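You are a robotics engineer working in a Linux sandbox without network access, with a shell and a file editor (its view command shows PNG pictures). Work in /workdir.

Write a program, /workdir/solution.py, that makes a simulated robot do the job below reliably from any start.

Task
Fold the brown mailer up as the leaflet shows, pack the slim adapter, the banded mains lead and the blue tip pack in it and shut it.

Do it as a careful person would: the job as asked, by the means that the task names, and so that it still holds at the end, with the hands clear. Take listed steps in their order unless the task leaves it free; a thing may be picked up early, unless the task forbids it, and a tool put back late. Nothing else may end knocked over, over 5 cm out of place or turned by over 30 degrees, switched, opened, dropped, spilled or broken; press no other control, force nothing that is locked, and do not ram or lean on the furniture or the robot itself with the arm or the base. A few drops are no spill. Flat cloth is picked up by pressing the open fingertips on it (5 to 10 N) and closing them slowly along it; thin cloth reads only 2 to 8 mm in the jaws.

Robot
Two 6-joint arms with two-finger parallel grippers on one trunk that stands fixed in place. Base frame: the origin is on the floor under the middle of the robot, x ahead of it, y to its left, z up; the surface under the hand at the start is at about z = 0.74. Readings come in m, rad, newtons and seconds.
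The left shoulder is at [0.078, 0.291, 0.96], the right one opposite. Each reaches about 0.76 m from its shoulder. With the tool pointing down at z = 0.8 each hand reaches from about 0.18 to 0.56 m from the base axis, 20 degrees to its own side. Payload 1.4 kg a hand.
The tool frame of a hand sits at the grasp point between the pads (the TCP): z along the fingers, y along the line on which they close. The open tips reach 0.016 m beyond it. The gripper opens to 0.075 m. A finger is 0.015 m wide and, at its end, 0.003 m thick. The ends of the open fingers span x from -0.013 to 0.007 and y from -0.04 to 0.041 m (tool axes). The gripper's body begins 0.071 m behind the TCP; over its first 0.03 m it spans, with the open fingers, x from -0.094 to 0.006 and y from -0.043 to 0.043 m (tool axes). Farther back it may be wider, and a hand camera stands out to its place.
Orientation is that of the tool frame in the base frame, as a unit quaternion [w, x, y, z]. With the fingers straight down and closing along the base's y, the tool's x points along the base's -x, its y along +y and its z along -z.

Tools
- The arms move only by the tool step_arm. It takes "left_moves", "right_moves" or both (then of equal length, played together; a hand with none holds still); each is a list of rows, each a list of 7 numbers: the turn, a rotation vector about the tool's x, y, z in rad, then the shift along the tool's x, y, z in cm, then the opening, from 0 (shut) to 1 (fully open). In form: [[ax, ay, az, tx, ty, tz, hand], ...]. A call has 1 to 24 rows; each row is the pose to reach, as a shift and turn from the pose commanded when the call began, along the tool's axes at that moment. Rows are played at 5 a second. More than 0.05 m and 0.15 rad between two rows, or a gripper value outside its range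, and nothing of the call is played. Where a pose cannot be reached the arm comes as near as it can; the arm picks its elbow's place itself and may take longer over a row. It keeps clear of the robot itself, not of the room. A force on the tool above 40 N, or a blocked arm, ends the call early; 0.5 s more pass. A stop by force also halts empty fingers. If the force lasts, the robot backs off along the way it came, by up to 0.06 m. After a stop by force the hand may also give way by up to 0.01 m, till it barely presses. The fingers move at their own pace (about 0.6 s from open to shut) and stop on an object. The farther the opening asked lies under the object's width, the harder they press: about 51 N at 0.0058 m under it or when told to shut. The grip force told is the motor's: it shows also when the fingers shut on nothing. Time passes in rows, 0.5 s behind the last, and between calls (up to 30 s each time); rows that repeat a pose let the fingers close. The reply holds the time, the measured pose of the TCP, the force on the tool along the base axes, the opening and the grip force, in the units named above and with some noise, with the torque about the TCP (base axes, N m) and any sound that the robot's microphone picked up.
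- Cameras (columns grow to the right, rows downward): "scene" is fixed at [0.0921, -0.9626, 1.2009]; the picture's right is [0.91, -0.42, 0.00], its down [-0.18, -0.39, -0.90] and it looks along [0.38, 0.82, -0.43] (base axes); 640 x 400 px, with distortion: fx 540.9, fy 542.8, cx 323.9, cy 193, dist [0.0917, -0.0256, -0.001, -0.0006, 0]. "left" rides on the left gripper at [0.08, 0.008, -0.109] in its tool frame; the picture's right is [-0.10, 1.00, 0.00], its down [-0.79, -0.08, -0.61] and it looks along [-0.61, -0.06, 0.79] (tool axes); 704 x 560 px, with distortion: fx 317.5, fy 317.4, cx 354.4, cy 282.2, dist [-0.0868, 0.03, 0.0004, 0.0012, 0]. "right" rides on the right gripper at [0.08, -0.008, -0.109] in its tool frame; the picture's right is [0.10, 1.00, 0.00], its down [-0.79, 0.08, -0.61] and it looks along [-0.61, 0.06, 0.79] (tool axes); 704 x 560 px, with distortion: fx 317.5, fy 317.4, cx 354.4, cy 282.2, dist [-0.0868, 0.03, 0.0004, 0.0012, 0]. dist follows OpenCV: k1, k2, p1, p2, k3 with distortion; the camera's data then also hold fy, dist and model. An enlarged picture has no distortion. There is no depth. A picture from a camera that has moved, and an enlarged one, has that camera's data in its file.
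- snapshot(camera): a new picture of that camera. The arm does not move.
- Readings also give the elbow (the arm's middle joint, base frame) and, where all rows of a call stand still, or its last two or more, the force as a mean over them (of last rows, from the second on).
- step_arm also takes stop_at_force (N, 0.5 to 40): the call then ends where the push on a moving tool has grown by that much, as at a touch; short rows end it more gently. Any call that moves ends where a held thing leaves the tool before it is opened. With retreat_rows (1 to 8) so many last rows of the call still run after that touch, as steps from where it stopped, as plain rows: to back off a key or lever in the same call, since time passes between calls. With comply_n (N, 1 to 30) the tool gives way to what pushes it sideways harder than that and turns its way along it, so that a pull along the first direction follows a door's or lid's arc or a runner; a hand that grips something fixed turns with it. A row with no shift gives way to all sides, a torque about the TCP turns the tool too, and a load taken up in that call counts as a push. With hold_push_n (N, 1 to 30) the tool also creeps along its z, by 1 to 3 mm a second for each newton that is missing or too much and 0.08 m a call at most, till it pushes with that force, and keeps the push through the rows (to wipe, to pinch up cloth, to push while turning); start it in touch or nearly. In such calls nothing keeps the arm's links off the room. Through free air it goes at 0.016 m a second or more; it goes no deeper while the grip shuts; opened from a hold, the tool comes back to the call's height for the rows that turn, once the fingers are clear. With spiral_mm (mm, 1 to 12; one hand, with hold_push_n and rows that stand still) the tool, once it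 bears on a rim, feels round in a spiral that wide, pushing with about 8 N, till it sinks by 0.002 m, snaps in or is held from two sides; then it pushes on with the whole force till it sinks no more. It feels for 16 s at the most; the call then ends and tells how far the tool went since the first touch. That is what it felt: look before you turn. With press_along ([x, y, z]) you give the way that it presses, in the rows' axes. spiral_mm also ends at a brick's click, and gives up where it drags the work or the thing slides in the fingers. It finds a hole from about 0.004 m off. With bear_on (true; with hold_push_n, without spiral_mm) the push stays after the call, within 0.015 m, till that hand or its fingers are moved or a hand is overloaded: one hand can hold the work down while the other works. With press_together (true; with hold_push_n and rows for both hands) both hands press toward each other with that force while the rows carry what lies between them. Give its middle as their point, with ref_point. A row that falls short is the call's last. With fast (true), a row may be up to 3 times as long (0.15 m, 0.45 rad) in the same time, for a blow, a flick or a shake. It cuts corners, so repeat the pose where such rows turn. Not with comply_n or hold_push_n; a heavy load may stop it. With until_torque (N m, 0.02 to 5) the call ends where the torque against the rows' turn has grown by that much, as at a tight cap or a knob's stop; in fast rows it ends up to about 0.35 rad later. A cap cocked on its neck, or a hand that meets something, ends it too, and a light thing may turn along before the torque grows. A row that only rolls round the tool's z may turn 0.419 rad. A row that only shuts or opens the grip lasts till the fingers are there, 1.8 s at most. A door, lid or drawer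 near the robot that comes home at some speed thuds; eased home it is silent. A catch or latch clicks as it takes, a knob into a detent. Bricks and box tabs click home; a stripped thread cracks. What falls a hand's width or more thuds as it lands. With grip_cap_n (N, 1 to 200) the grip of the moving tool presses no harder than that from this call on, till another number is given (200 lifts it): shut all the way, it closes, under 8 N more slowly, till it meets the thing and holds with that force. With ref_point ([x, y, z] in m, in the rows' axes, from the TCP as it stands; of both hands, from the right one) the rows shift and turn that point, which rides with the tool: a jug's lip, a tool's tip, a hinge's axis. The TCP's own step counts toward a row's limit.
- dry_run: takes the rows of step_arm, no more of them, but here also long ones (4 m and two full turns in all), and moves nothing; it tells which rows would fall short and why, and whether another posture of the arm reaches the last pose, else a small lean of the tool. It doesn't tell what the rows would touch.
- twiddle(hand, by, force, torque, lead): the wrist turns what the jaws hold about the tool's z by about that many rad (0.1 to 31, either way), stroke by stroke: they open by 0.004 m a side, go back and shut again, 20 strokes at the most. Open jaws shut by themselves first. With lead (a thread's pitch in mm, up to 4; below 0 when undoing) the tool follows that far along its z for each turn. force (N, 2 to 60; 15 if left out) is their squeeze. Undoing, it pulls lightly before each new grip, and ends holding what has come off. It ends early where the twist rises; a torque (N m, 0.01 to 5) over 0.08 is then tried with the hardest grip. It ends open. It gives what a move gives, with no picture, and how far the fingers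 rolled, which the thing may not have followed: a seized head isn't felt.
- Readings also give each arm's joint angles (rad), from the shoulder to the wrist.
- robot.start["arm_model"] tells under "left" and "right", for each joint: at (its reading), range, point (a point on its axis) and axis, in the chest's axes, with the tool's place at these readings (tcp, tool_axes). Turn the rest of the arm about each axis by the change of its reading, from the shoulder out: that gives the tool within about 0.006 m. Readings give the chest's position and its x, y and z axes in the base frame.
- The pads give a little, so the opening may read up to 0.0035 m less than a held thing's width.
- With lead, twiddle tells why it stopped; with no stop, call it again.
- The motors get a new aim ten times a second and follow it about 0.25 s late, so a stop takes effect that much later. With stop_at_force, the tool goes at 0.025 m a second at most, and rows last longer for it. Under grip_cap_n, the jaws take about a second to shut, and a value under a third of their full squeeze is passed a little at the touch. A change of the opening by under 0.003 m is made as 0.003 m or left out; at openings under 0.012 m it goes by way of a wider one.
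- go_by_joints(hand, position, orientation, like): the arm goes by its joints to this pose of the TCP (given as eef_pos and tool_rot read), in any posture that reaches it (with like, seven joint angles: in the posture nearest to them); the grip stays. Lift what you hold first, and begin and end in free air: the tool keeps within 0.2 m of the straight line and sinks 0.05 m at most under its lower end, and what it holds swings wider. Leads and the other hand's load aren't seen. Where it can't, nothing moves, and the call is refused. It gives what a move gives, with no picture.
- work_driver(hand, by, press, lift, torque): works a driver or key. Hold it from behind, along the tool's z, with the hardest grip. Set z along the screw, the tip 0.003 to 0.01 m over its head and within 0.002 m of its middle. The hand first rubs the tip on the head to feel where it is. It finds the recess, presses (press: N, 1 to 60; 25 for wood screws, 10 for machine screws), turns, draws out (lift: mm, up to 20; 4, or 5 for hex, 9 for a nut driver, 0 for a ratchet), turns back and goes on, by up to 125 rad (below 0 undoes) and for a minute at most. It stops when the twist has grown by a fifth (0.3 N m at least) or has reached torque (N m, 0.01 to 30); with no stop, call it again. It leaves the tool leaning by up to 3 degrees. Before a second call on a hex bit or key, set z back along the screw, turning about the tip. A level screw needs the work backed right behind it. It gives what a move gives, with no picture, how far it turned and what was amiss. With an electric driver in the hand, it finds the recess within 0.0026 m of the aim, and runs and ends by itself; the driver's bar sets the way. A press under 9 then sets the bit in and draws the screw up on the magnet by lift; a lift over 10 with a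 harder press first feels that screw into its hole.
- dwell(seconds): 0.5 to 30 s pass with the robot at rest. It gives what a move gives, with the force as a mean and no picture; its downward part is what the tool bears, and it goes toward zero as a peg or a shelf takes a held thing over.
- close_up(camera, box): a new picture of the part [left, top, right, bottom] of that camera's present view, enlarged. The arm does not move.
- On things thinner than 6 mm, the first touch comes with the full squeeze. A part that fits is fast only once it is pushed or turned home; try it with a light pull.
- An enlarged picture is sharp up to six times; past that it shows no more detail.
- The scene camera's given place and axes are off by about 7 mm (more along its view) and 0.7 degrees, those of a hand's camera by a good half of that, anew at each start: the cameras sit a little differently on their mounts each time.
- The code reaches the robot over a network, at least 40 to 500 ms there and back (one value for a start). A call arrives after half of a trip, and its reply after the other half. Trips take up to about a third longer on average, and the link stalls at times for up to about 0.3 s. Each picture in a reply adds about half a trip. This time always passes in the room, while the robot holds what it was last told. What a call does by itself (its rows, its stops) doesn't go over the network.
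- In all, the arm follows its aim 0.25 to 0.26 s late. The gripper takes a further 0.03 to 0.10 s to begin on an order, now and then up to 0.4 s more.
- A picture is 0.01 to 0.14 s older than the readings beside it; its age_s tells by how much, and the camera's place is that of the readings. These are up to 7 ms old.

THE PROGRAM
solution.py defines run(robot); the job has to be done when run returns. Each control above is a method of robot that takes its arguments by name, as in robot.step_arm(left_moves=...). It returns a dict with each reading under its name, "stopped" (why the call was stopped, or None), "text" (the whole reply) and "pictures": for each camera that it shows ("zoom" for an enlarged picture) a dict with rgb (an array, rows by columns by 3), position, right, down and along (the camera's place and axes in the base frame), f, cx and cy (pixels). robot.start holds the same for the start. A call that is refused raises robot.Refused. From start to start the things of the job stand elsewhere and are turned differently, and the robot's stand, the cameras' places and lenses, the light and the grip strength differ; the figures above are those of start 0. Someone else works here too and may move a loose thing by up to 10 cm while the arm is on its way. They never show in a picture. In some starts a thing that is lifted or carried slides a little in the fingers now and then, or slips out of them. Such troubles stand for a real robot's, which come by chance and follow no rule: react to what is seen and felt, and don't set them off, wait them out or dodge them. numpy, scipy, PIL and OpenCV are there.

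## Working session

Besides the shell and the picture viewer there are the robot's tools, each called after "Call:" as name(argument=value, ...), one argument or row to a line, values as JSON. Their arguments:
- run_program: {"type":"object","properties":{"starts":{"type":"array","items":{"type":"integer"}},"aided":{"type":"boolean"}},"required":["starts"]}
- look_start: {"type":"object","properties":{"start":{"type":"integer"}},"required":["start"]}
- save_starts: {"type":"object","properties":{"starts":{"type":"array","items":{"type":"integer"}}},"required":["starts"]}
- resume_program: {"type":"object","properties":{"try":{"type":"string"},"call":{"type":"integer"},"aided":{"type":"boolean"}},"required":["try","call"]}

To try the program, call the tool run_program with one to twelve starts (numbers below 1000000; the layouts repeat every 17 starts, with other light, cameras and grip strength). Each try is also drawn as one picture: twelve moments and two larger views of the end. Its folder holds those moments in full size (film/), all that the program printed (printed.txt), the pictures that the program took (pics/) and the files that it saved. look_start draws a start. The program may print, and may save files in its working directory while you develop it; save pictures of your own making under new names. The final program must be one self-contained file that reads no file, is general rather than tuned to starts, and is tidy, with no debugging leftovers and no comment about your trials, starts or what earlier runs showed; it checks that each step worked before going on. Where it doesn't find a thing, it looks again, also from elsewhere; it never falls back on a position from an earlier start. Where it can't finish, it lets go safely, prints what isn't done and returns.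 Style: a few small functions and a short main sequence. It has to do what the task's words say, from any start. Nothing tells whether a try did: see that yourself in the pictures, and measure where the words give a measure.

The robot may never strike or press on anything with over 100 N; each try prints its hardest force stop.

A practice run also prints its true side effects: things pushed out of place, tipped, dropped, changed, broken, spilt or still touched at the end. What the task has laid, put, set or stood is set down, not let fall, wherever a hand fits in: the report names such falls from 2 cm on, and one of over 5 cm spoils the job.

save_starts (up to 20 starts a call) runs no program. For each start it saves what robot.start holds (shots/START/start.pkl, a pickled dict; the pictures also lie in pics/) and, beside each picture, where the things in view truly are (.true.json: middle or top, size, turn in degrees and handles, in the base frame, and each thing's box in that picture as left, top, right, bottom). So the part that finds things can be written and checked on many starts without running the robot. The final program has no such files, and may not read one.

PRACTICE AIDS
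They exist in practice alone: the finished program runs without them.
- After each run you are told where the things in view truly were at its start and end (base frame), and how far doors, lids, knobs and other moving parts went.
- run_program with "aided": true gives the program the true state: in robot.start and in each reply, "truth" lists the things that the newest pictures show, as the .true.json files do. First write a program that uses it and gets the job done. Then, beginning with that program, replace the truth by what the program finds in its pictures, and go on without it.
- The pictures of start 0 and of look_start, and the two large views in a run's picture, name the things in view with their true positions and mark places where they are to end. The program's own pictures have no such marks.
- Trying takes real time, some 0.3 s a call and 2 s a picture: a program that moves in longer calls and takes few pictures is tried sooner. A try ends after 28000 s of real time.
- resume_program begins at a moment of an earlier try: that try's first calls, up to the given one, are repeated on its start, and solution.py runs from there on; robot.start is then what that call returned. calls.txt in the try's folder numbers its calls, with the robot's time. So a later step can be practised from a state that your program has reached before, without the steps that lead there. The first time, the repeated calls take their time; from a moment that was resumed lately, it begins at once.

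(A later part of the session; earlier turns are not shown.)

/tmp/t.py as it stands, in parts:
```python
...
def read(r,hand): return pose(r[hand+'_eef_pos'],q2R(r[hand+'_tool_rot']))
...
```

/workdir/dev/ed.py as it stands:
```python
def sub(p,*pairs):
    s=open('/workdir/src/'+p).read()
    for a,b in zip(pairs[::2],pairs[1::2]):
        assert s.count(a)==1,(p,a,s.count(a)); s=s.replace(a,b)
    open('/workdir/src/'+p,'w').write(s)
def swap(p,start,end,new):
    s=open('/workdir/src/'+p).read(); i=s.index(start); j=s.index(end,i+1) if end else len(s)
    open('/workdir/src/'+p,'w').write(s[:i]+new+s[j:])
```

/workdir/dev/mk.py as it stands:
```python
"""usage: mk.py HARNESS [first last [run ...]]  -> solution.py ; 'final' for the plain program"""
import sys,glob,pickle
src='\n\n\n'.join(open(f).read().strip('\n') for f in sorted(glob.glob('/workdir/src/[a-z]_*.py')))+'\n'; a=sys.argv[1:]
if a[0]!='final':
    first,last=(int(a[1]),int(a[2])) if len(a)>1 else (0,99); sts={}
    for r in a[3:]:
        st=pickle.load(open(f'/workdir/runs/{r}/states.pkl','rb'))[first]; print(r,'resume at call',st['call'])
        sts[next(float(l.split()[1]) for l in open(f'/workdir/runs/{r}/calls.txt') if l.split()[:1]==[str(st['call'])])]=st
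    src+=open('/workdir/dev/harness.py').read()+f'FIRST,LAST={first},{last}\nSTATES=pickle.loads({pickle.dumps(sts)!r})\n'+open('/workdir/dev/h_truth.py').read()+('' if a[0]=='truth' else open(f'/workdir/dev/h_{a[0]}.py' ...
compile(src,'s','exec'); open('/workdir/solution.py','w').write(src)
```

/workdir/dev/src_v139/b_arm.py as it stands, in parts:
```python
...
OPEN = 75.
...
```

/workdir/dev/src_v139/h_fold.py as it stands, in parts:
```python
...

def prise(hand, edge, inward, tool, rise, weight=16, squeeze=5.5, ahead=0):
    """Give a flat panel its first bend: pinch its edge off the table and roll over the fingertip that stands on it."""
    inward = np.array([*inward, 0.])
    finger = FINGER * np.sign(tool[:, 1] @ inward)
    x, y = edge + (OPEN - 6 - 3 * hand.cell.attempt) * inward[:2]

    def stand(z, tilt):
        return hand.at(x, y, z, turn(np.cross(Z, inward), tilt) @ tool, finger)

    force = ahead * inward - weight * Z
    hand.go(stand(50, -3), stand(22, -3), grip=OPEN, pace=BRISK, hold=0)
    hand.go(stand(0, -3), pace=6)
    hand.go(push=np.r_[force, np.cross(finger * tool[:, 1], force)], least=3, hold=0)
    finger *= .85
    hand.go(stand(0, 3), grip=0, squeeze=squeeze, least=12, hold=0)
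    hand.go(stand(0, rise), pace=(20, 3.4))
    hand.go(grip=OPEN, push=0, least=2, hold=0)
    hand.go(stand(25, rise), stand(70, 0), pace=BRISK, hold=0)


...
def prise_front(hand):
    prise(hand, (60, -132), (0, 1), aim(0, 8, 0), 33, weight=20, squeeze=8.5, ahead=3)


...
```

Call:
run_program(
  starts=[51,26,31,32,39,17],
  aided=true,
)

```text
start 51: the program ran to its end; ended at 674 s after 337 calls; force stops 0; side effects: none; picture: runs/143_start51/film.png
truly, at the start (base frame, m): brown mailer middle [0.366, -0.027, 0.741], turned -78.0 degrees; slim adapter middle [0.411, 0.278, 0.753], turned -7.0 degrees; brown mailer inside top [0.37, -0.026, 0.743], turned -78.0 degrees; banded mains lead middle [0.544, 0.354, 0.749], turned -165.0 degrees; blue tip pack middle [0.369, -0.336, 0.749], turned -59.0 degrees; brown mailer right outer wall middle [0.395, -0.161, 0.741], turned to 0.0 degrees (shut 90.0, open 0.0); brown mailer right wall top middle [0.403, -0.197, 0.741], turned to 0.0 degrees (shut 90.0, open 0.0); brown mailer right front ear middle [0.299, -0.173, 0.741], turned to -0.0 degrees (shut 90.0, open 0.0); brown mailer right inner wall middle [0.411, -0.233, 0.741], turned to 0.0 degrees (shut 90.0, open 0.0); brown mailer left inner wall middle [0.321, 0.18, 0.741], turned to 0.0 degrees (shut 90.0, open 0.0); brown mailer left wall top middle [0.328, 0.144, 0.741], turned to 0.0 degrees (shut 90.0, open 0.0); brown mailer right back ear middle [0.488, -0.132, 0.741], turned to 0.0 degrees (shut 90.0, open 0.0); brown mailer left outer wall middle [0.336, 0.108, 0.741], turned to 0.0 degrees (shut 90.0, open 0.0); brown mailer front wall middle [0.27, -0.047, 0.741], turned to 0.0 degrees (shut 90.0, open 0.0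); brown mailer left back ear middle [0.433, 0.12, 0.741], turned to 0.0 degrees (shut 90.0, open 0.0); brown mailer back wall middle [0.462, -0.006, 0.741], turned to -0.0 degrees (shut 90.0, open 0.0)
truly, at the end (base frame, m): brown mailer middle [0.374, 0.043, 0.742], turned -88.0 degrees; slim adapter middle [0.346, 0.507, 0.753], turned 1.0 degrees; brown mailer inside top [0.378, 0.043, 0.743], turned -88.0 degrees; banded mains lead middle [0.544, 0.354, 0.749], turned -165.0 degrees; blue tip pack middle [0.386, -0.542, 0.749], turned -88.0 degrees; brown mailer right wall top middle [0.379, -0.132, 0.742], turned to 0.2 degrees (shut 90.0, open 0.0); brown mailer right inner wall middle [0.38, -0.169, 0.742], turned to -0.1 degrees (shut 90.0, open 0.0); brown mailer right front ear middle [0.282, -0.089, 0.748], turned to 0.0 degrees (shut 90.0, open 0.0); brown mailer right outer wall middle [0.378, -0.095, 0.742], turned to 0.2 degrees (shut 90.0, open 0.0); brown mailer left wall top middle [0.369, 0.217, 0.742], turned to 0.0 degrees (shut 90.0, open 0.0); brown mailer left inner wall middle [0.368, 0.254, 0.742], turned to -0.1 degrees (shut 90.0, open 0.0); brown mailer left front ear middle [0.274, 0.168, 0.748], turned to -0.0 degrees (shut 90.0, open 0.0); brown mailer left outer wall middle [0.37, 0.18, 0.742], turned to 0.2 degrees (shut 90.0, open 0.0); brown mailer right back ear middle [0.475, -0.083, 0.742], turned to 0.0 degrees (shut 90.0, open 0.0); brown mailer left back ear middle [0.467, 0.174, 0.742], turned to 0.2 degrees (shut 90.0, open 0.0); brown mailer front wall middle [0.277, 0.04, 0.748], turned to 11.1 degrees (shut 90.0, open 0.0)
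truly, parts that move: brown mailer right outer wall turns from 90 (shut) to 0 (open) degrees: 0 at the start, 0 to 0.8 on the way, 0.2 at the end; brown mailer right wall top turns from 90 (shut) to 0 (open) degrees: 0 at the start, 0 to 0.5 on the way, 0.2 at the end; brown mailer right front ear turns from 90 (shut) to 0 (open) degrees: -0 at the start, -0 to 0.1 on the way, 0 at the end; brown mailer right inner wall turns from 90 (shut) to 0 (open) degrees: 0 at the start, -0.1 to 0 on the way, -0.1 at the end; brown mailer left inner wall turns from 90 (shut) to 0 (open) degrees: 0 at the start, -0.1 to 0 on the way, -0.1 at the end; brown mailer left wall top turns from 90 (shut) to 0 (open) degrees: 0 at the start, 0 to 0.4 on the way, 0 at the end; brown mailer right back ear turns from 90 (shut) to 0 (open) degrees: 0 at the start, 0 to 0.1 on the way, 0 at the end; brown mailer left outer wall turns from 90 (shut) to 0 (open) degrees: 0 at the start, 0 to 0.5 on the way, 0.2 at the end
cal 0.4 | set adapter 29 180,-25,15,0 ok off 3,2,179 tilt0 | set pack 45 180,0,15,0 ok off 0,-1,-180 tilt0 | drag -71,29,-10 | cal 0.7 | drag -15,-1,-1 | cal 0.6
station 372,40 at 374,37,-90 gauge -6,-8,-2 [8, 10, 10]
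67/40/0 66/66/22 67/66/26 | 40/15/0 70/69/23 71/70/26 | 66/66/16 66/66/22 67/66/26 | 71/70/18 71/70/24 68/68/27 | 71/70/19 70/69/25 71/70/28 | 70/70/17 70/69/24 70/68/27 | 71/71/20 71/69/25 71/68/28 | 68/68/20 71/70/26 71/69/28 | 73/72/22 72/71/26 71/69/28 | 68/67/22 69/69/25 68/67/27
368,35,-90
t 674 calls 337 real 832

start 26: the program ran to its end; ended at 600 s after 314 calls; force stops 2, the hardest at 40 N; side effects: none; picture: runs/143_start26/film.png
truly, at the start (base frame, m): brown mailer middle [0.352, -0.076, 0.741], turned -104.0 degrees; slim adapter middle [0.37, 0.348, 0.753], turned -65.0 degrees; brown mailer inside top [0.356, -0.077, 0.743], turned -104.0 degrees; banded mains lead middle [0.645, 0.092, 0.749], turned 14.0 degrees; blue tip pack middle [0.432, -0.449, 0.749], turned -12.0 degrees; brown mailer right outer wall middle [0.319, -0.21, 0.741], turned to 0.0 degrees (shut 90.0, open 0.0); brown mailer right back ear middle [0.415, -0.225, 0.741], turned to 0.0 degrees (shut 90.0, open 0.0); brown mailer right wall top middle [0.31, -0.246, 0.741], turned to 0.0 degrees (shut 90.0, open 0.0); brown mailer back wall middle [0.447, -0.1, 0.741], turned to -0.0 degrees (shut 90.0, open 0.0); brown mailer right front ear middle [0.227, -0.178, 0.741], turned to -0.0 degrees (shut 90.0, open 0.0); brown mailer right inner wall middle [0.301, -0.282, 0.741], turned to 0.0 degrees (shut 90.0, open 0.0); brown mailer front wall middle [0.257, -0.053, 0.741], turned to 0.0 degrees (shut 90.0, open 0.0); brown mailer right lid wing middle [0.514, -0.237, 0.741], turned to 0.0 degrees (shut 90.0, open 0.0); brown mailer left front ear middle [0.289, 0.072, 0.741], turned to -0.0 degrees (shut 90.0, open 0.0); brown mailer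 lid middle [0.541, -0.123, 0.741], turned to -0.0 degrees (shut 90.0, open 0.0); brown mailer left outer wall middle [0.385, 0.057, 0.741], turned to 0.0 degrees (shut 90.0, open 0.0)
truly, at the end (base frame, m): brown mailer middle [0.383, -0.006, 0.742], turned -94.0 degrees; slim adapter middle [0.56, 0.272, 0.753], turned -59.0 degrees; brown mailer inside top [0.387, -0.007, 0.743], turned -94.0 degrees; banded mains lead middle [0.361, 0.429, 0.749], turned -31.0 degrees; blue tip pack middle [0.432, -0.449, 0.749], turned -12.0 degrees; brown mailer right wall top middle [0.372, -0.181, 0.742], turned to 0.1 degrees (shut 90.0, open 0.0); brown mailer right inner wall middle [0.369, -0.217, 0.742], turned to -0.1 degrees (shut 90.0, open 0.0); brown mailer right outer wall middle [0.374, -0.143, 0.742], turned to 0.2 degrees (shut 90.0, open 0.0); brown mailer right front ear middle [0.279, -0.128, 0.747], turned to 0.1 degrees (shut 90.0, open 0.0); brown mailer left front ear middle [0.296, 0.129, 0.747], turned to 0.2 degrees (shut 90.0, open 0.0); brown mailer left wall top middle [0.395, 0.168, 0.742], turned to -0.1 degrees (shut 90.0, open 0.0); brown mailer left inner wall middle [0.397, 0.205, 0.742], turned to -0.1 degrees (shut 90.0, open 0.0); brown mailer left outer wall middle [0.392, 0.131, 0.742], turned to 0.4 degrees (shut 90.0, open 0.0); brown mailer right back ear middle [0.471, -0.141, 0.742], turned to 0.1 degrees (shut 90.0, open 0.0); brown mailer left back ear middle [0.488, 0.116, 0.742], turned to 0.0 degrees (shut 90.0, open 0.0); brown mailer front wall middle [0.286, 0.0, 0.747], turned to 8.8 degrees (shut 90.0, open 0.0)
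truly, parts that move: brown mailer right outer wall turns from 90 (shut) to 0 (open) degrees: 0 at the start, 0 to 0.5 on the way, 0.2 at the end; brown mailer right back ear turns from 90 (shut) to 0 (open) degrees: 0 at the start, 0 to 0.1 on the way, 0.1 at the end; brown mailer right wall top turns from 90 (shut) to 0 (open) degrees: 0 at the start, 0 to 0.4 on the way, 0.1 at the end; brown mailer back wall turns from 90 (shut) to 0 (open) degrees: -0 at the start, -0.5 to -0 on the way, -0.1 at the end; brown mailer right front ear turns from 90 (shut) to 0 (open) degrees: -0 at the start, -0 to 0.1 on the way, 0.1 at the end; brown mailer right inner wall turns from 90 (shut) to 0 (open) degrees: 0 at the start, -0.1 to 0 on the way, -0.1 at the end; brown mailer front wall turns from 90 (shut) to 0 (open) degrees: 0 at the start, 0 to 25.6 on the way, 8.8 at the end; brown mailer right lid wing turns from 90 (shut) to 0 (open) degrees: 0 at the start, 0 to 0 on the way, 0 at the end
cal 0.5 | set adapter 29 180,-25,15,0 ok off -5,5,-179 tilt0 | set lead 45 0,-25,45,0 NO off 11,-5,-1 tilt0 | drag -81,10,14 | cal 0.7
station 385,0 at 387,-7,-91 gauge 4,0,0 [8, 10]
47/24/0 66/66/17 66/66/21 | 46/23/0 69/68/19 66/66/24 | 66/66/15 66/66/18 66/66/21 | 71/71/16 T 70/70/25 | 71/71/17 70/69/22 71/70/24 | 68/68/18 68/68/18 69/69/24 | 72/71/19 70/70/23 70/70/25 | T 71/70/22 71/70/25 | 32/0/3 72/72/23 72/72/26 | 68/68/18 69/69/22 68/67/25
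387,-6,-94
t 600 calls 314 real 722

start 31: the program ran to its end; ended at 688 s after 315 calls; force stops 3, the hardest at 40 N; side effects: none; picture: runs/143_start31/film.png
truly, at the start (base frame, m): brown mailer middle [0.412, 0.002, 0.741], turned -98.0 degrees; slim adapter middle [0.333, 0.317, 0.753], turned -158.0 degrees; brown mailer inside top [0.416, 0.001, 0.743], turned -98.0 degrees; banded mains lead middle [0.585, 0.225, 0.749], turned 165.0 degrees; blue tip pack middle [0.345, -0.379, 0.749], turned 79.0 degrees; brown mailer right front ear middle [0.299, -0.113, 0.741], turned to -0.0 degrees (shut 90.0, open 0.0); brown mailer front wall middle [0.315, 0.015, 0.741], turned to 0.0 degrees (shut 90.0, open 0.0); brown mailer right outer wall middle [0.394, -0.135, 0.741], turned to 0.0 degrees (shut 90.0, open 0.0); brown mailer left front ear middle [0.333, 0.142, 0.741], turned to -0.0 degrees (shut 90.0, open 0.0); brown mailer right wall top middle [0.389, -0.172, 0.741], turned to 0.0 degrees (shut 90.0, open 0.0); brown mailer right inner wall middle [0.384, -0.208, 0.741], turned to 0.0 degrees (shut 90.0, open 0.0); brown mailer left outer wall middle [0.43, 0.138, 0.741], turned to 0.0 degrees (shut 90.0, open 0.0); brown mailer left wall top middle [0.436, 0.175, 0.741], turned to 0.0 degrees (shut 90.0, open 0.0); brown mailer left inner wall middle [0.44, 0.211, 0.741], turned to 0.0 degrees (shut 90.0, open 0.0); brown mailer right back ear middle [0.491, -0.139, 0.741], turned to 0.0 degrees (shut 90.0, open 0.0); brown mailer back wall middle [0.509, -0.012, 0.741], turned to -0.0 degrees (shut 90.0, open 0.0)
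truly, at the end (base frame, m): brown mailer middle [0.385, 0.03, 0.742], turned -95.0 degrees; brown mailer inside top [0.389, 0.03, 0.743], turned -95.0 degrees; banded mains lead middle [0.272, 0.525, 0.749], turned -179.0 degrees; blue tip pack middle [0.345, -0.379, 0.749], turned 79.0 degrees; brown mailer right wall top middle [0.371, -0.144, 0.742], turned to 0.1 degrees (shut 90.0, open 0.0); brown mailer right inner wall middle [0.368, -0.18, 0.742], turned to -0.1 degrees (shut 90.0, open 0.0); brown mailer left front ear middle [0.3, 0.167, 0.747], turned to -0.0 degrees (shut 90.0, open 0.0); brown mailer right outer wall middle [0.374, -0.107, 0.742], turned to 0.1 degrees (shut 90.0, open 0.0); brown mailer right front ear middle [0.279, -0.09, 0.747], turned to 0.3 degrees (shut 90.0, open 0.0); brown mailer left wall top middle [0.4, 0.205, 0.742], turned to -0.0 degrees (shut 90.0, open 0.0); brown mailer left inner wall middle [0.403, 0.241, 0.742], turned to -0.2 degrees (shut 90.0, open 0.0); brown mailer left outer wall middle [0.397, 0.167, 0.742], turned to 0.2 degrees (shut 90.0, open 0.0); brown mailer right back ear middle [0.471, -0.106, 0.742], turned to 0.1 degrees (shut 90.0, open 0.0); brown mailer left back ear middle [0.492, 0.151, 0.742], turned to 0.3 degrees (shut 90.0, open 0.0); brown mailer front wall middle [0.288, 0.039, 0.747], turned to 9.9 degrees (shut 90.0, open 0.0); brown mailer back wall middle [0.483, 0.022, 0.742], turned to -0.1 degrees (shut 90.0, open 0.0)
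truly, parts that move: brown mailer right front ear turns from 90 (shut) to 0 (open) degrees: -0 at the start, -0 to 0.5 on the way, 0.3 at the end; brown mailer front wall turns from 90 (shut) to 0 (open) degrees: 0 at the start, 0 to 28 on the way, 9.9 at the end; brown mailer right outer wall turns from 90 (shut) to 0 (open) degrees: 0 at the start, 0 to 0.6 on the way, 0.1 at the end; brown mailer left front ear turns from 90 (shut) to 0 (open) degrees: -0 at the start, -0 to -0 on the way, -0 at the end; brown mailer right wall top turns from 90 (shut) to 0 (open) degrees: 0 at the start, 0 to 0.4 on the way, 0.1 at the end; brown mailer right inner wall turns from 90 (shut) to 0 (open) degrees: 0 at the start, -0.1 to 0 on the way, -0.1 at the end; brown mailer left outer wall turns from 90 (shut) to 0 (open) degrees: 0 at the start, 0 to 0.6 on the way, 0.2 at the end; brown mailer left wall top turns from 90 (shut) to 0 (open) degrees: 0 at the start, 0 to 0.8 on the way, -0 at the end
cal 0.4 | set adapter 29 0,0,15,0 ok off -7,-3,-180 tilt0 | set lead 45 180,-25,15,0 ok off 1,6,1 tilt0 | drag -29,-37,7 | cal 0.8
station 372,40 at 380,41,-91 gauge -10,11,1 [8, 10]
T 66/66/21 64/64/23 | 67/64/17 69/68/22 66/66/24 | 65/65/16 64/64/22 65/65/24 | 68/68/18 68/65/22 68/64/24 | 70/69/19 70/69/23 67/67/24 | 67/67/18 66/66/23 66/65/24 | 69/69/18 65/65/24 66/66/25 | T 68/67/24 T | 71/71/22 71/66/23 71/71/28 | 66/66/21 66/65/24 66/66/26
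375,41,-93
t 688 calls 315 real 770

start 32: the program ran to its end; ended at 641 s after 339 calls; force stops 2, the hardest at 40 N; side effects: none; picture: runs/143_start32/film.png
truly, at the start (base frame, m): brown mailer middle [0.364, 0.13, 0.741], turned -119.0 degrees; slim adapter middle [0.307, 0.48, 0.753], turned -176.0 degrees; brown mailer inside top [0.367, 0.128, 0.743], turned -119.0 degrees; banded mains lead middle [0.466, 0.464, 0.749], turned 108.0 degrees; blue tip pack middle [0.368, -0.137, 0.749], turned 19.0 degrees; brown mailer right outer wall middle [0.297, 0.009, 0.741], turned to 0.0 degrees (shut 90.0, open 0.0); brown mailer right front ear middle [0.217, 0.064, 0.741], turned to -0.0 degrees (shut 90.0, open 0.0); brown mailer right wall top middle [0.279, -0.023, 0.741], turned to 0.0 degrees (shut 90.0, open 0.0); brown mailer right inner wall middle [0.261, -0.056, 0.741], turned to 0.0 degrees (shut 90.0, open 0.0); brown mailer front wall middle [0.278, 0.177, 0.741], turned to 0.0 degrees (shut 90.0, open 0.0); brown mailer right back ear middle [0.386, -0.03, 0.741], turned to 0.0 degrees (shut 90.0, open 0.0); brown mailer back wall middle [0.45, 0.082, 0.741], turned to -0.0 degrees (shut 90.0, open 0.0); brown mailer left front ear middle [0.341, 0.289, 0.741], turned to -0.0 degrees (shut 90.0, open 0.0); brown mailer right lid wing middle [0.478, -0.067, 0.741], turned to 0.0 degrees (shut 90.0, open 0.0); brown mailer left outer wall middle [0.43, 0.25, 0.741], turned to 0.0 degrees (shut 90.0, open 0.0); brown mailer left wall top middle [0.448, 0.283, 0.741], turned to 0.0 degrees (shut 90.0, open 0.0)
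truly, at the end (base frame, m): brown mailer middle [0.344, 0.082, 0.742], turned -94.0 degrees; slim adapter middle [0.318, 0.531, 0.753], turned -90.0 degrees; brown mailer inside top [0.348, 0.082, 0.743], turned -94.0 degrees; banded mains lead middle [0.466, 0.464, 0.749], turned 108.0 degrees; blue tip pack middle [0.385, -0.358, 0.749], turned 0.0 degrees; brown mailer right wall top middle [0.333, -0.092, 0.742], turned to -0.2 degrees (shut 90.0, open 0.0); brown mailer right inner wall middle [0.33, -0.129, 0.742], turned to 0.1 degrees (shut 90.0, open 0.0); brown mailer right outer wall middle [0.335, -0.055, 0.742], turned to 0.1 degrees (shut 90.0, open 0.0); brown mailer left wall top middle [0.356, 0.256, 0.742], turned to -0.2 degrees (shut 90.0, open 0.0); brown mailer right front ear middle [0.24, -0.04, 0.746], turned to 0.1 degrees (shut 90.0, open 0.0); brown mailer left inner wall middle [0.358, 0.293, 0.742], turned to -0.1 degrees (shut 90.0, open 0.0); brown mailer left outer wall middle [0.353, 0.219, 0.742], turned to 0.2 degrees (shut 90.0, open 0.0); brown mailer left front ear middle [0.257, 0.217, 0.746], turned to -0.0 degrees (shut 90.0, open 0.0); brown mailer right back ear middle [0.432, -0.053, 0.742], turned to 0.1 degrees (shut 90.0, open 0.0); brown mailer left back ear middle [0.449, 0.204, 0.742], turned to 0.1 degrees (shut 90.0, open 0.0); brown mailer front wall middle [0.247, 0.088, 0.746], turned to 8.3 degrees (shut 90.0, open 0.0)
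truly, parts that move: brown mailer right outer wall turns from 90 (shut) to 0 (open) degrees: 0 at the start, 0 to 0.4 on the way, 0.1 at the end; brown mailer right front ear turns from 90 (shut) to 0 (open) degrees: -0 at the start, -0 to 0.1 on the way, 0.1 at the end; brown mailer right wall top turns from 90 (shut) to 0 (open) degrees: 0 at the start, -0.3 to 0 on the way, -0.2 at the end; brown mailer right inner wall turns from 90 (shut) to 0 (open) degrees: 0 at the start, 0 to 0.3 on the way, 0.1 at the end; brown mailer front wall turns from 90 (shut) to 0 (open) degrees: 0 at the start, 0 to 25 on the way, 8.3 at the end; brown mailer right back ear turns from 90 (shut) to 0 (open) degrees: 0 at the start, -0.1 to 0.1 on the way, 0.1 at the end; brown mailer back wall turns from 90 (shut) to 0 (open) degrees: -0 at the start, -0.1 to -0 on the way, -0 at the end; brown mailer left front ear turns from 90 (shut) to 0 (open) degrees: -0 at the start, -0 to -0 on the way, -0 at the end
cal 0.4 | set adapter 29 0,-25,15,0 ok off -2,3,180 tilt0 | set pack 45 0,0,15,0 ok off -4,1,0 tilt0 | drag 46,23,29 | cal 0.6 | drag 11,1,5 | cal 0.6
station 365,80 at 368,83,-91 gauge 4,2,0 [8, 10, 10]
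66/64/16 T 65/65/21 | 64/64/16 66/66/21 68/66/23 | 66/66/16 65/65/17 66/65/22 | 70/68/17 70/69/18 68/68/23 | 72/71/17 70/70/21 69/68/23 | 69/68/18 66/66/20 67/66/23 | 66/66/18 68/66/21 68/68/24 | T 67/67/21 70/70/23 | 71/69/18 72/71/23 71/70/25 | 66/66/17 66/66/22 68/68/24
348,84,-94
t 641 calls 339 real 775

start 39: the program ran to its end; ended at 730 s after 362 calls; force stops 1, the hardest at 40 N; side effects: none; picture: runs/143_start39/film.png
truly, at the start (base frame, m): brown mailer middle [0.426, -0.01, 0.741], turned -45.0 degrees; slim adapter middle [0.343, 0.263, 0.753], turned -17.0 degrees; brown mailer inside top [0.429, -0.007, 0.743], turned -45.0 degrees; banded mains lead middle [0.522, 0.371, 0.749], turned 173.0 degrees; blue tip pack middle [0.39, -0.286, 0.749], turned 1.0 degrees; brown mailer front wall middle [0.356, -0.079, 0.741], turned to 0.0 degrees (shut 90.0, open 0.0); brown mailer left inner wall middle [0.277, 0.141, 0.741], turned to 0.0 degrees (shut 90.0, open 0.0); brown mailer left back ear middle [0.404, 0.15, 0.741], turned to 0.0 degrees (shut 90.0, open 0.0); brown mailer left wall top middle [0.303, 0.115, 0.741], turned to 0.0 degrees (shut 90.0, open 0.0); brown mailer left front ear middle [0.266, 0.014, 0.741], turned to -0.0 degrees (shut 90.0, open 0.0); brown mailer left outer wall middle [0.329, 0.088, 0.741], turned to 0.0 degrees (shut 90.0, open 0.0); brown mailer right front ear middle [0.447, -0.17, 0.741], turned to -0.0 degrees (shut 90.0, open 0.0); brown mailer left lid wing middle [0.482, 0.211, 0.741], turned to 0.0 degrees (shut 90.0, open 0.0); brown mailer right outer wall middle [0.522, -0.108, 0.741], turned to 0.0 degrees (shut 90.0, open 0.0); brown mailer back wall middle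 [0.496, 0.059, 0.741], turned to -0.0 degrees (shut 90.0, open 0.0); brown mailer right wall top middle [0.549, -0.134, 0.741], turned to 0.0 degrees (shut 90.0, open 0.0)
truly, at the end (base frame, m): brown mailer middle [0.384, -0.007, 0.742], turned -93.0 degrees; slim adapter middle [0.356, 0.445, 0.753], turned 91.0 degrees; brown mailer inside top [0.388, -0.007, 0.743], turned -93.0 degrees; banded mains lead middle [0.545, 0.332, 0.749], turned 120.0 degrees; blue tip pack middle [0.443, -0.458, 0.749], turned -91.0 degrees; brown mailer left wall top middle [0.391, 0.167, 0.742], turned to -0.1 degrees (shut 90.0, open 0.0); brown mailer left inner wall middle [0.393, 0.204, 0.742], turned to -0.1 degrees (shut 90.0, open 0.0); brown mailer right wall top middle [0.376, -0.182, 0.742], turned to 0.2 degrees (shut 90.0, open 0.0); brown mailer left front ear middle [0.293, 0.126, 0.747], turned to -0.0 degrees (shut 90.0, open 0.0); brown mailer left outer wall middle [0.39, 0.13, 0.742], turned to 0.2 degrees (shut 90.0, open 0.0); brown mailer right inner wall middle [0.374, -0.219, 0.742], turned to -0.1 degrees (shut 90.0, open 0.0); brown mailer right outer wall middle [0.378, -0.145, 0.742], turned to 0.2 degrees (shut 90.0, open 0.0); brown mailer right front ear middle [0.282, -0.132, 0.747], turned to 0.1 degrees (shut 90.0, open 0.0); brown mailer right back ear middle [0.475, -0.14, 0.742], turned to 0.1 degrees (shut 90.0, open 0.0); brown mailer left back ear middle [0.486, 0.117, 0.742], turned to 0.1 degrees (shut 90.0, open 0.0); brown mailer front wall middle [0.286, -0.003, 0.747], turned to 9.4 degrees (shut 90.0, open 0.0)
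truly, parts that move: brown mailer front wall turns from 90 (shut) to 0 (open) degrees: 0 at the start, 0 to 26.2 on the way, 9.4 at the end; brown mailer left inner wall turns from 90 (shut) to 0 (open) degrees: 0 at the start, -0.1 to 0 on the way, -0.1 at the end; brown mailer left back ear turns from 90 (shut) to 0 (open) degrees: 0 at the start, -0.1 to 0.1 on the way, 0.1 at the end; brown mailer left wall top turns from 90 (shut) to 0 (open) degrees: 0 at the start, -0.1 to 0.3 on the way, -0.1 at the end; brown mailer left front ear turns from 90 (shut) to 0 (open) degrees: -0 at the start, -0 to 0.1 on the way, -0 at the end; brown mailer left outer wall turns from 90 (shut) to 0 (open) degrees: 0 at the start, 0 to 0.3 on the way, 0.2 at the end; brown mailer right front ear turns from 90 (shut) to 0 (open) degrees: -0 at the start, -0 to 0.2 on the way, 0.1 at the end; brown mailer left lid wing turns from 90 (shut) to 0 (open) degrees: 0 at the start, 0 to 0.1 on the way, 0.1 at the end
cal 0.8 | close_in failed adapter 21 330,268,164>399,323,172 | set adapter 37 180,-25,15,0 ok off 5,-1,-178 tilt0 | set lead 53 180,-25,15,0 ok off -1,3,1 tilt0 | set pack 69 0,0,15,0 ok off -2,3,0 tilt0 | drag -26,-20,-45 | cal 0.7 | drag -6,-9,-9 | cal 0.6
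station 385,0 at 391,0,-89 gauge -9,6,1 [8, 10, 10]
64/64/15 66/65/20 65/65/23 | 66/66/16 65/65/21 T | 65/65/16 65/65/20 65/64/22 | 68/67/17 68/68/22 68/68/24 | 69/69/18 70/69/22 68/67/24 | 66/66/18 66/66/22 68/68/24 | 66/66/19 66/66/23 67/67/24 | 71/71/19 71/70/24 69/69/24 | 36/11/4 34/2/6 72/69/26 | 66/65/16 66/66/22 68/67/24
375,-1,-92
t 730 calls 362 real 859

start 17: the program ran to its end; ended at 673 s after 338 calls; force stops 1, the hardest at 40 N; side effects: none; picture: runs/143_start17/film.png
truly, at the start (base frame, m): brown mailer middle [0.366, -0.027, 0.741], turned -78.0 degrees; slim adapter middle [0.411, 0.278, 0.753], turned -7.0 degrees; brown mailer inside top [0.37, -0.026, 0.743], turned -78.0 degrees; banded mains lead middle [0.544, 0.354, 0.749], turned -165.0 degrees; blue tip pack middle [0.369, -0.336, 0.749], turned -59.0 degrees; brown mailer right front ear middle [0.299, -0.173, 0.741], turned to -0.0 degrees (shut 90.0, open 0.0); brown mailer front wall middle [0.27, -0.047, 0.741], turned to 0.0 degrees (shut 90.0, open 0.0); brown mailer right outer wall middle [0.395, -0.161, 0.741], turned to 0.0 degrees (shut 90.0, open 0.0); brown mailer right wall top middle [0.403, -0.197, 0.741], turned to 0.0 degrees (shut 90.0, open 0.0); brown mailer left wall top middle [0.328, 0.144, 0.741], turned to 0.0 degrees (shut 90.0, open 0.0); brown mailer left inner wall middle [0.321, 0.18, 0.741], turned to 0.0 degrees (shut 90.0, open 0.0); brown mailer left outer wall middle [0.336, 0.108, 0.741], turned to 0.0 degrees (shut 90.0, open 0.0); brown mailer right inner wall middle [0.411, -0.233, 0.741], turned to 0.0 degrees (shut 90.0, open 0.0); brown mailer left front ear middle [0.244, 0.079, 0.741], turned to -0.0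 degrees (shut 90.0, open 0.0); brown mailer right back ear middle [0.488, -0.132, 0.741], turned to 0.0 degrees (shut 90.0, open 0.0); brown mailer left back ear middle [0.433, 0.12, 0.741], turned to 0.0 degrees (shut 90.0, open 0.0)
truly, at the end (base frame, m): brown mailer middle [0.375, 0.018, 0.742], turned -89.0 degrees; slim adapter middle [0.345, 0.454, 0.753], turned 90.0 degrees; brown mailer inside top [0.379, 0.018, 0.743], turned -89.0 degrees; banded mains lead middle [0.544, 0.354, 0.749], turned -165.0 degrees; blue tip pack middle [0.384, -0.436, 0.749], turned -93.0 degrees; brown mailer left wall top middle [0.373, 0.193, 0.742], turned to 0.0 degrees (shut 90.0, open 0.0); brown mailer left inner wall middle [0.372, 0.23, 0.743], turned to -0.1 degrees (shut 90.0, open 0.0); brown mailer right wall top middle [0.377, -0.156, 0.742], turned to 0.2 degrees (shut 90.0, open 0.0); brown mailer right outer wall middle [0.377, -0.119, 0.742], turned to 0.1 degrees (shut 90.0, open 0.0); brown mailer right inner wall middle [0.378, -0.193, 0.742], turned to -0.0 degrees (shut 90.0, open 0.0); brown mailer left outer wall middle [0.373, 0.156, 0.742], turned to 0.7 degrees (shut 90.0, open 0.0); brown mailer left front ear middle [0.277, 0.146, 0.747], turned to 0.2 degrees (shut 90.0, open 0.0); brown mailer right front ear middle [0.281, -0.112, 0.747], turned to 0.1 degrees (shut 90.0, open 0.0); brown mailer right back ear middle [0.474, -0.109, 0.742], turned to 0.0 degrees (shut 90.0, open 0.0); brown mailer left back ear middle [0.47, 0.148, 0.742], turned to 0.2 degrees (shut 90.0, open 0.0); brown mailer front wall middle [0.278, 0.017, 0.747], turned to 9.8 degrees (shut 90.0, open 0.0)
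truly, parts that move: brown mailer right front ear turns from 90 (shut) to 0 (open) degrees: -0 at the start, -0 to 0.1 on the way, 0.1 at the end; brown mailer front wall turns from 90 (shut) to 0 (open) degrees: 0 at the start, 0 to 27.5 on the way, 9.8 at the end; brown mailer right outer wall turns from 90 (shut) to 0 (open) degrees: 0 at the start, 0 to 0.4 on the way, 0.1 at the end; brown mailer right wall top turns from 90 (shut) to 0 (open) degrees: 0 at the start, 0 to 0.4 on the way, 0.2 at the end; brown mailer left wall top turns from 90 (shut) to 0 (open) degrees: 0 at the start, 0 to 0.6 on the way, 0 at the end; brown mailer left inner wall turns from 90 (shut) to 0 (open) degrees: 0 at the start, -0.1 to 0 on the way, -0.1 at the end; brown mailer left outer wall turns from 90 (shut) to 0 (open) degrees: 0 at the start, 0 to 0.7 on the way, 0.7 at the end; brown mailer right inner wall turns from 90 (shut) to 0 (open) degrees: 0 at the start, 0 to 0 on the way, -0 at the end
cal 0.7 | set adapter 29 180,-25,15,0 ok off 2,-3,-178 tilt0 | set pack 45 180,0,15,0 ok off 2,-6,179 tilt0 | drag -27,25,-15 | cal 0.7 | drag -32,5,1 | cal 0.7
station 380,20 at 381,12,-91 gauge -7,-9,-2 [8, 10, 10]
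64/47/0 44/12/2 64/64/22 | 64/64/16 67/67/20 66/65/25 | 64/64/16 65/65/20 63/63/21 | 66/66/16 68/67/23 67/66/25 | 69/68/17 68/68/24 66/66/27 | 68/67/16 66/65/24 66/65/26 | 66/66/19 67/67/26 66/66/26 | T 68/67/24 67/66/25 | 68/68/19 70/69/28 71/70/27 | 66/65/16 64/64/24 66/65/25
368,10,-91
t 673 calls 338 real 753
```

```bash
cd /workdir; python3 - <<'E'
exec(open('dev/ed.py').read())
sub('h_fold.py','def prise(hand, edge, inward, tool, rise, weight=16, squeeze=5.5, ahead=0):','def prise(hand, edge, inward, tool, rise, gap=6, weight=16, squeeze=5.5, ahead=0):',
 'x, y = edge + (OPEN - 6 - 3 * hand.cell.attempt) * inward[:2]','x, y = edge + (OPEN - gap - 3 * (hand.cell.attempt % 3)) * inward[:2]',
 '33, weight=20, squeeze=8.5, ahead=3)','33, gap=4, weight=20, squeeze=12, ahead=4)')
E
diff -r src dev/src_v139; python3 dev/mk.py truth 0 8
```

```text
diff -r src/h_fold.py dev/src_v139/h_fold.py
39c39
< def prise(hand, edge, inward, tool, rise, gap=6, weight=16, squeeze=5.5, ahead=0):
---
> def prise(hand, edge, inward, tool, rise, weight=16, squeeze=5.5, ahead=0):
43c43
<     x, y = edge + (OPEN - gap - 3 * (hand.cell.attempt % 3)) * inward[:2]
---
>     x, y = edge + (OPEN - 6 - 3 * hand.cell.attempt) * inward[:2]
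68c68
<     prise(hand, (60, -132), (0, 1), aim(0, 8, 0), 33, gap=4, weight=20, squeeze=12, ahead=4)
---
>     prise(hand, (60, -132), (0, 1), aim(0, 8, 0), 33, weight=20, squeeze=8.5, ahead=3)
```

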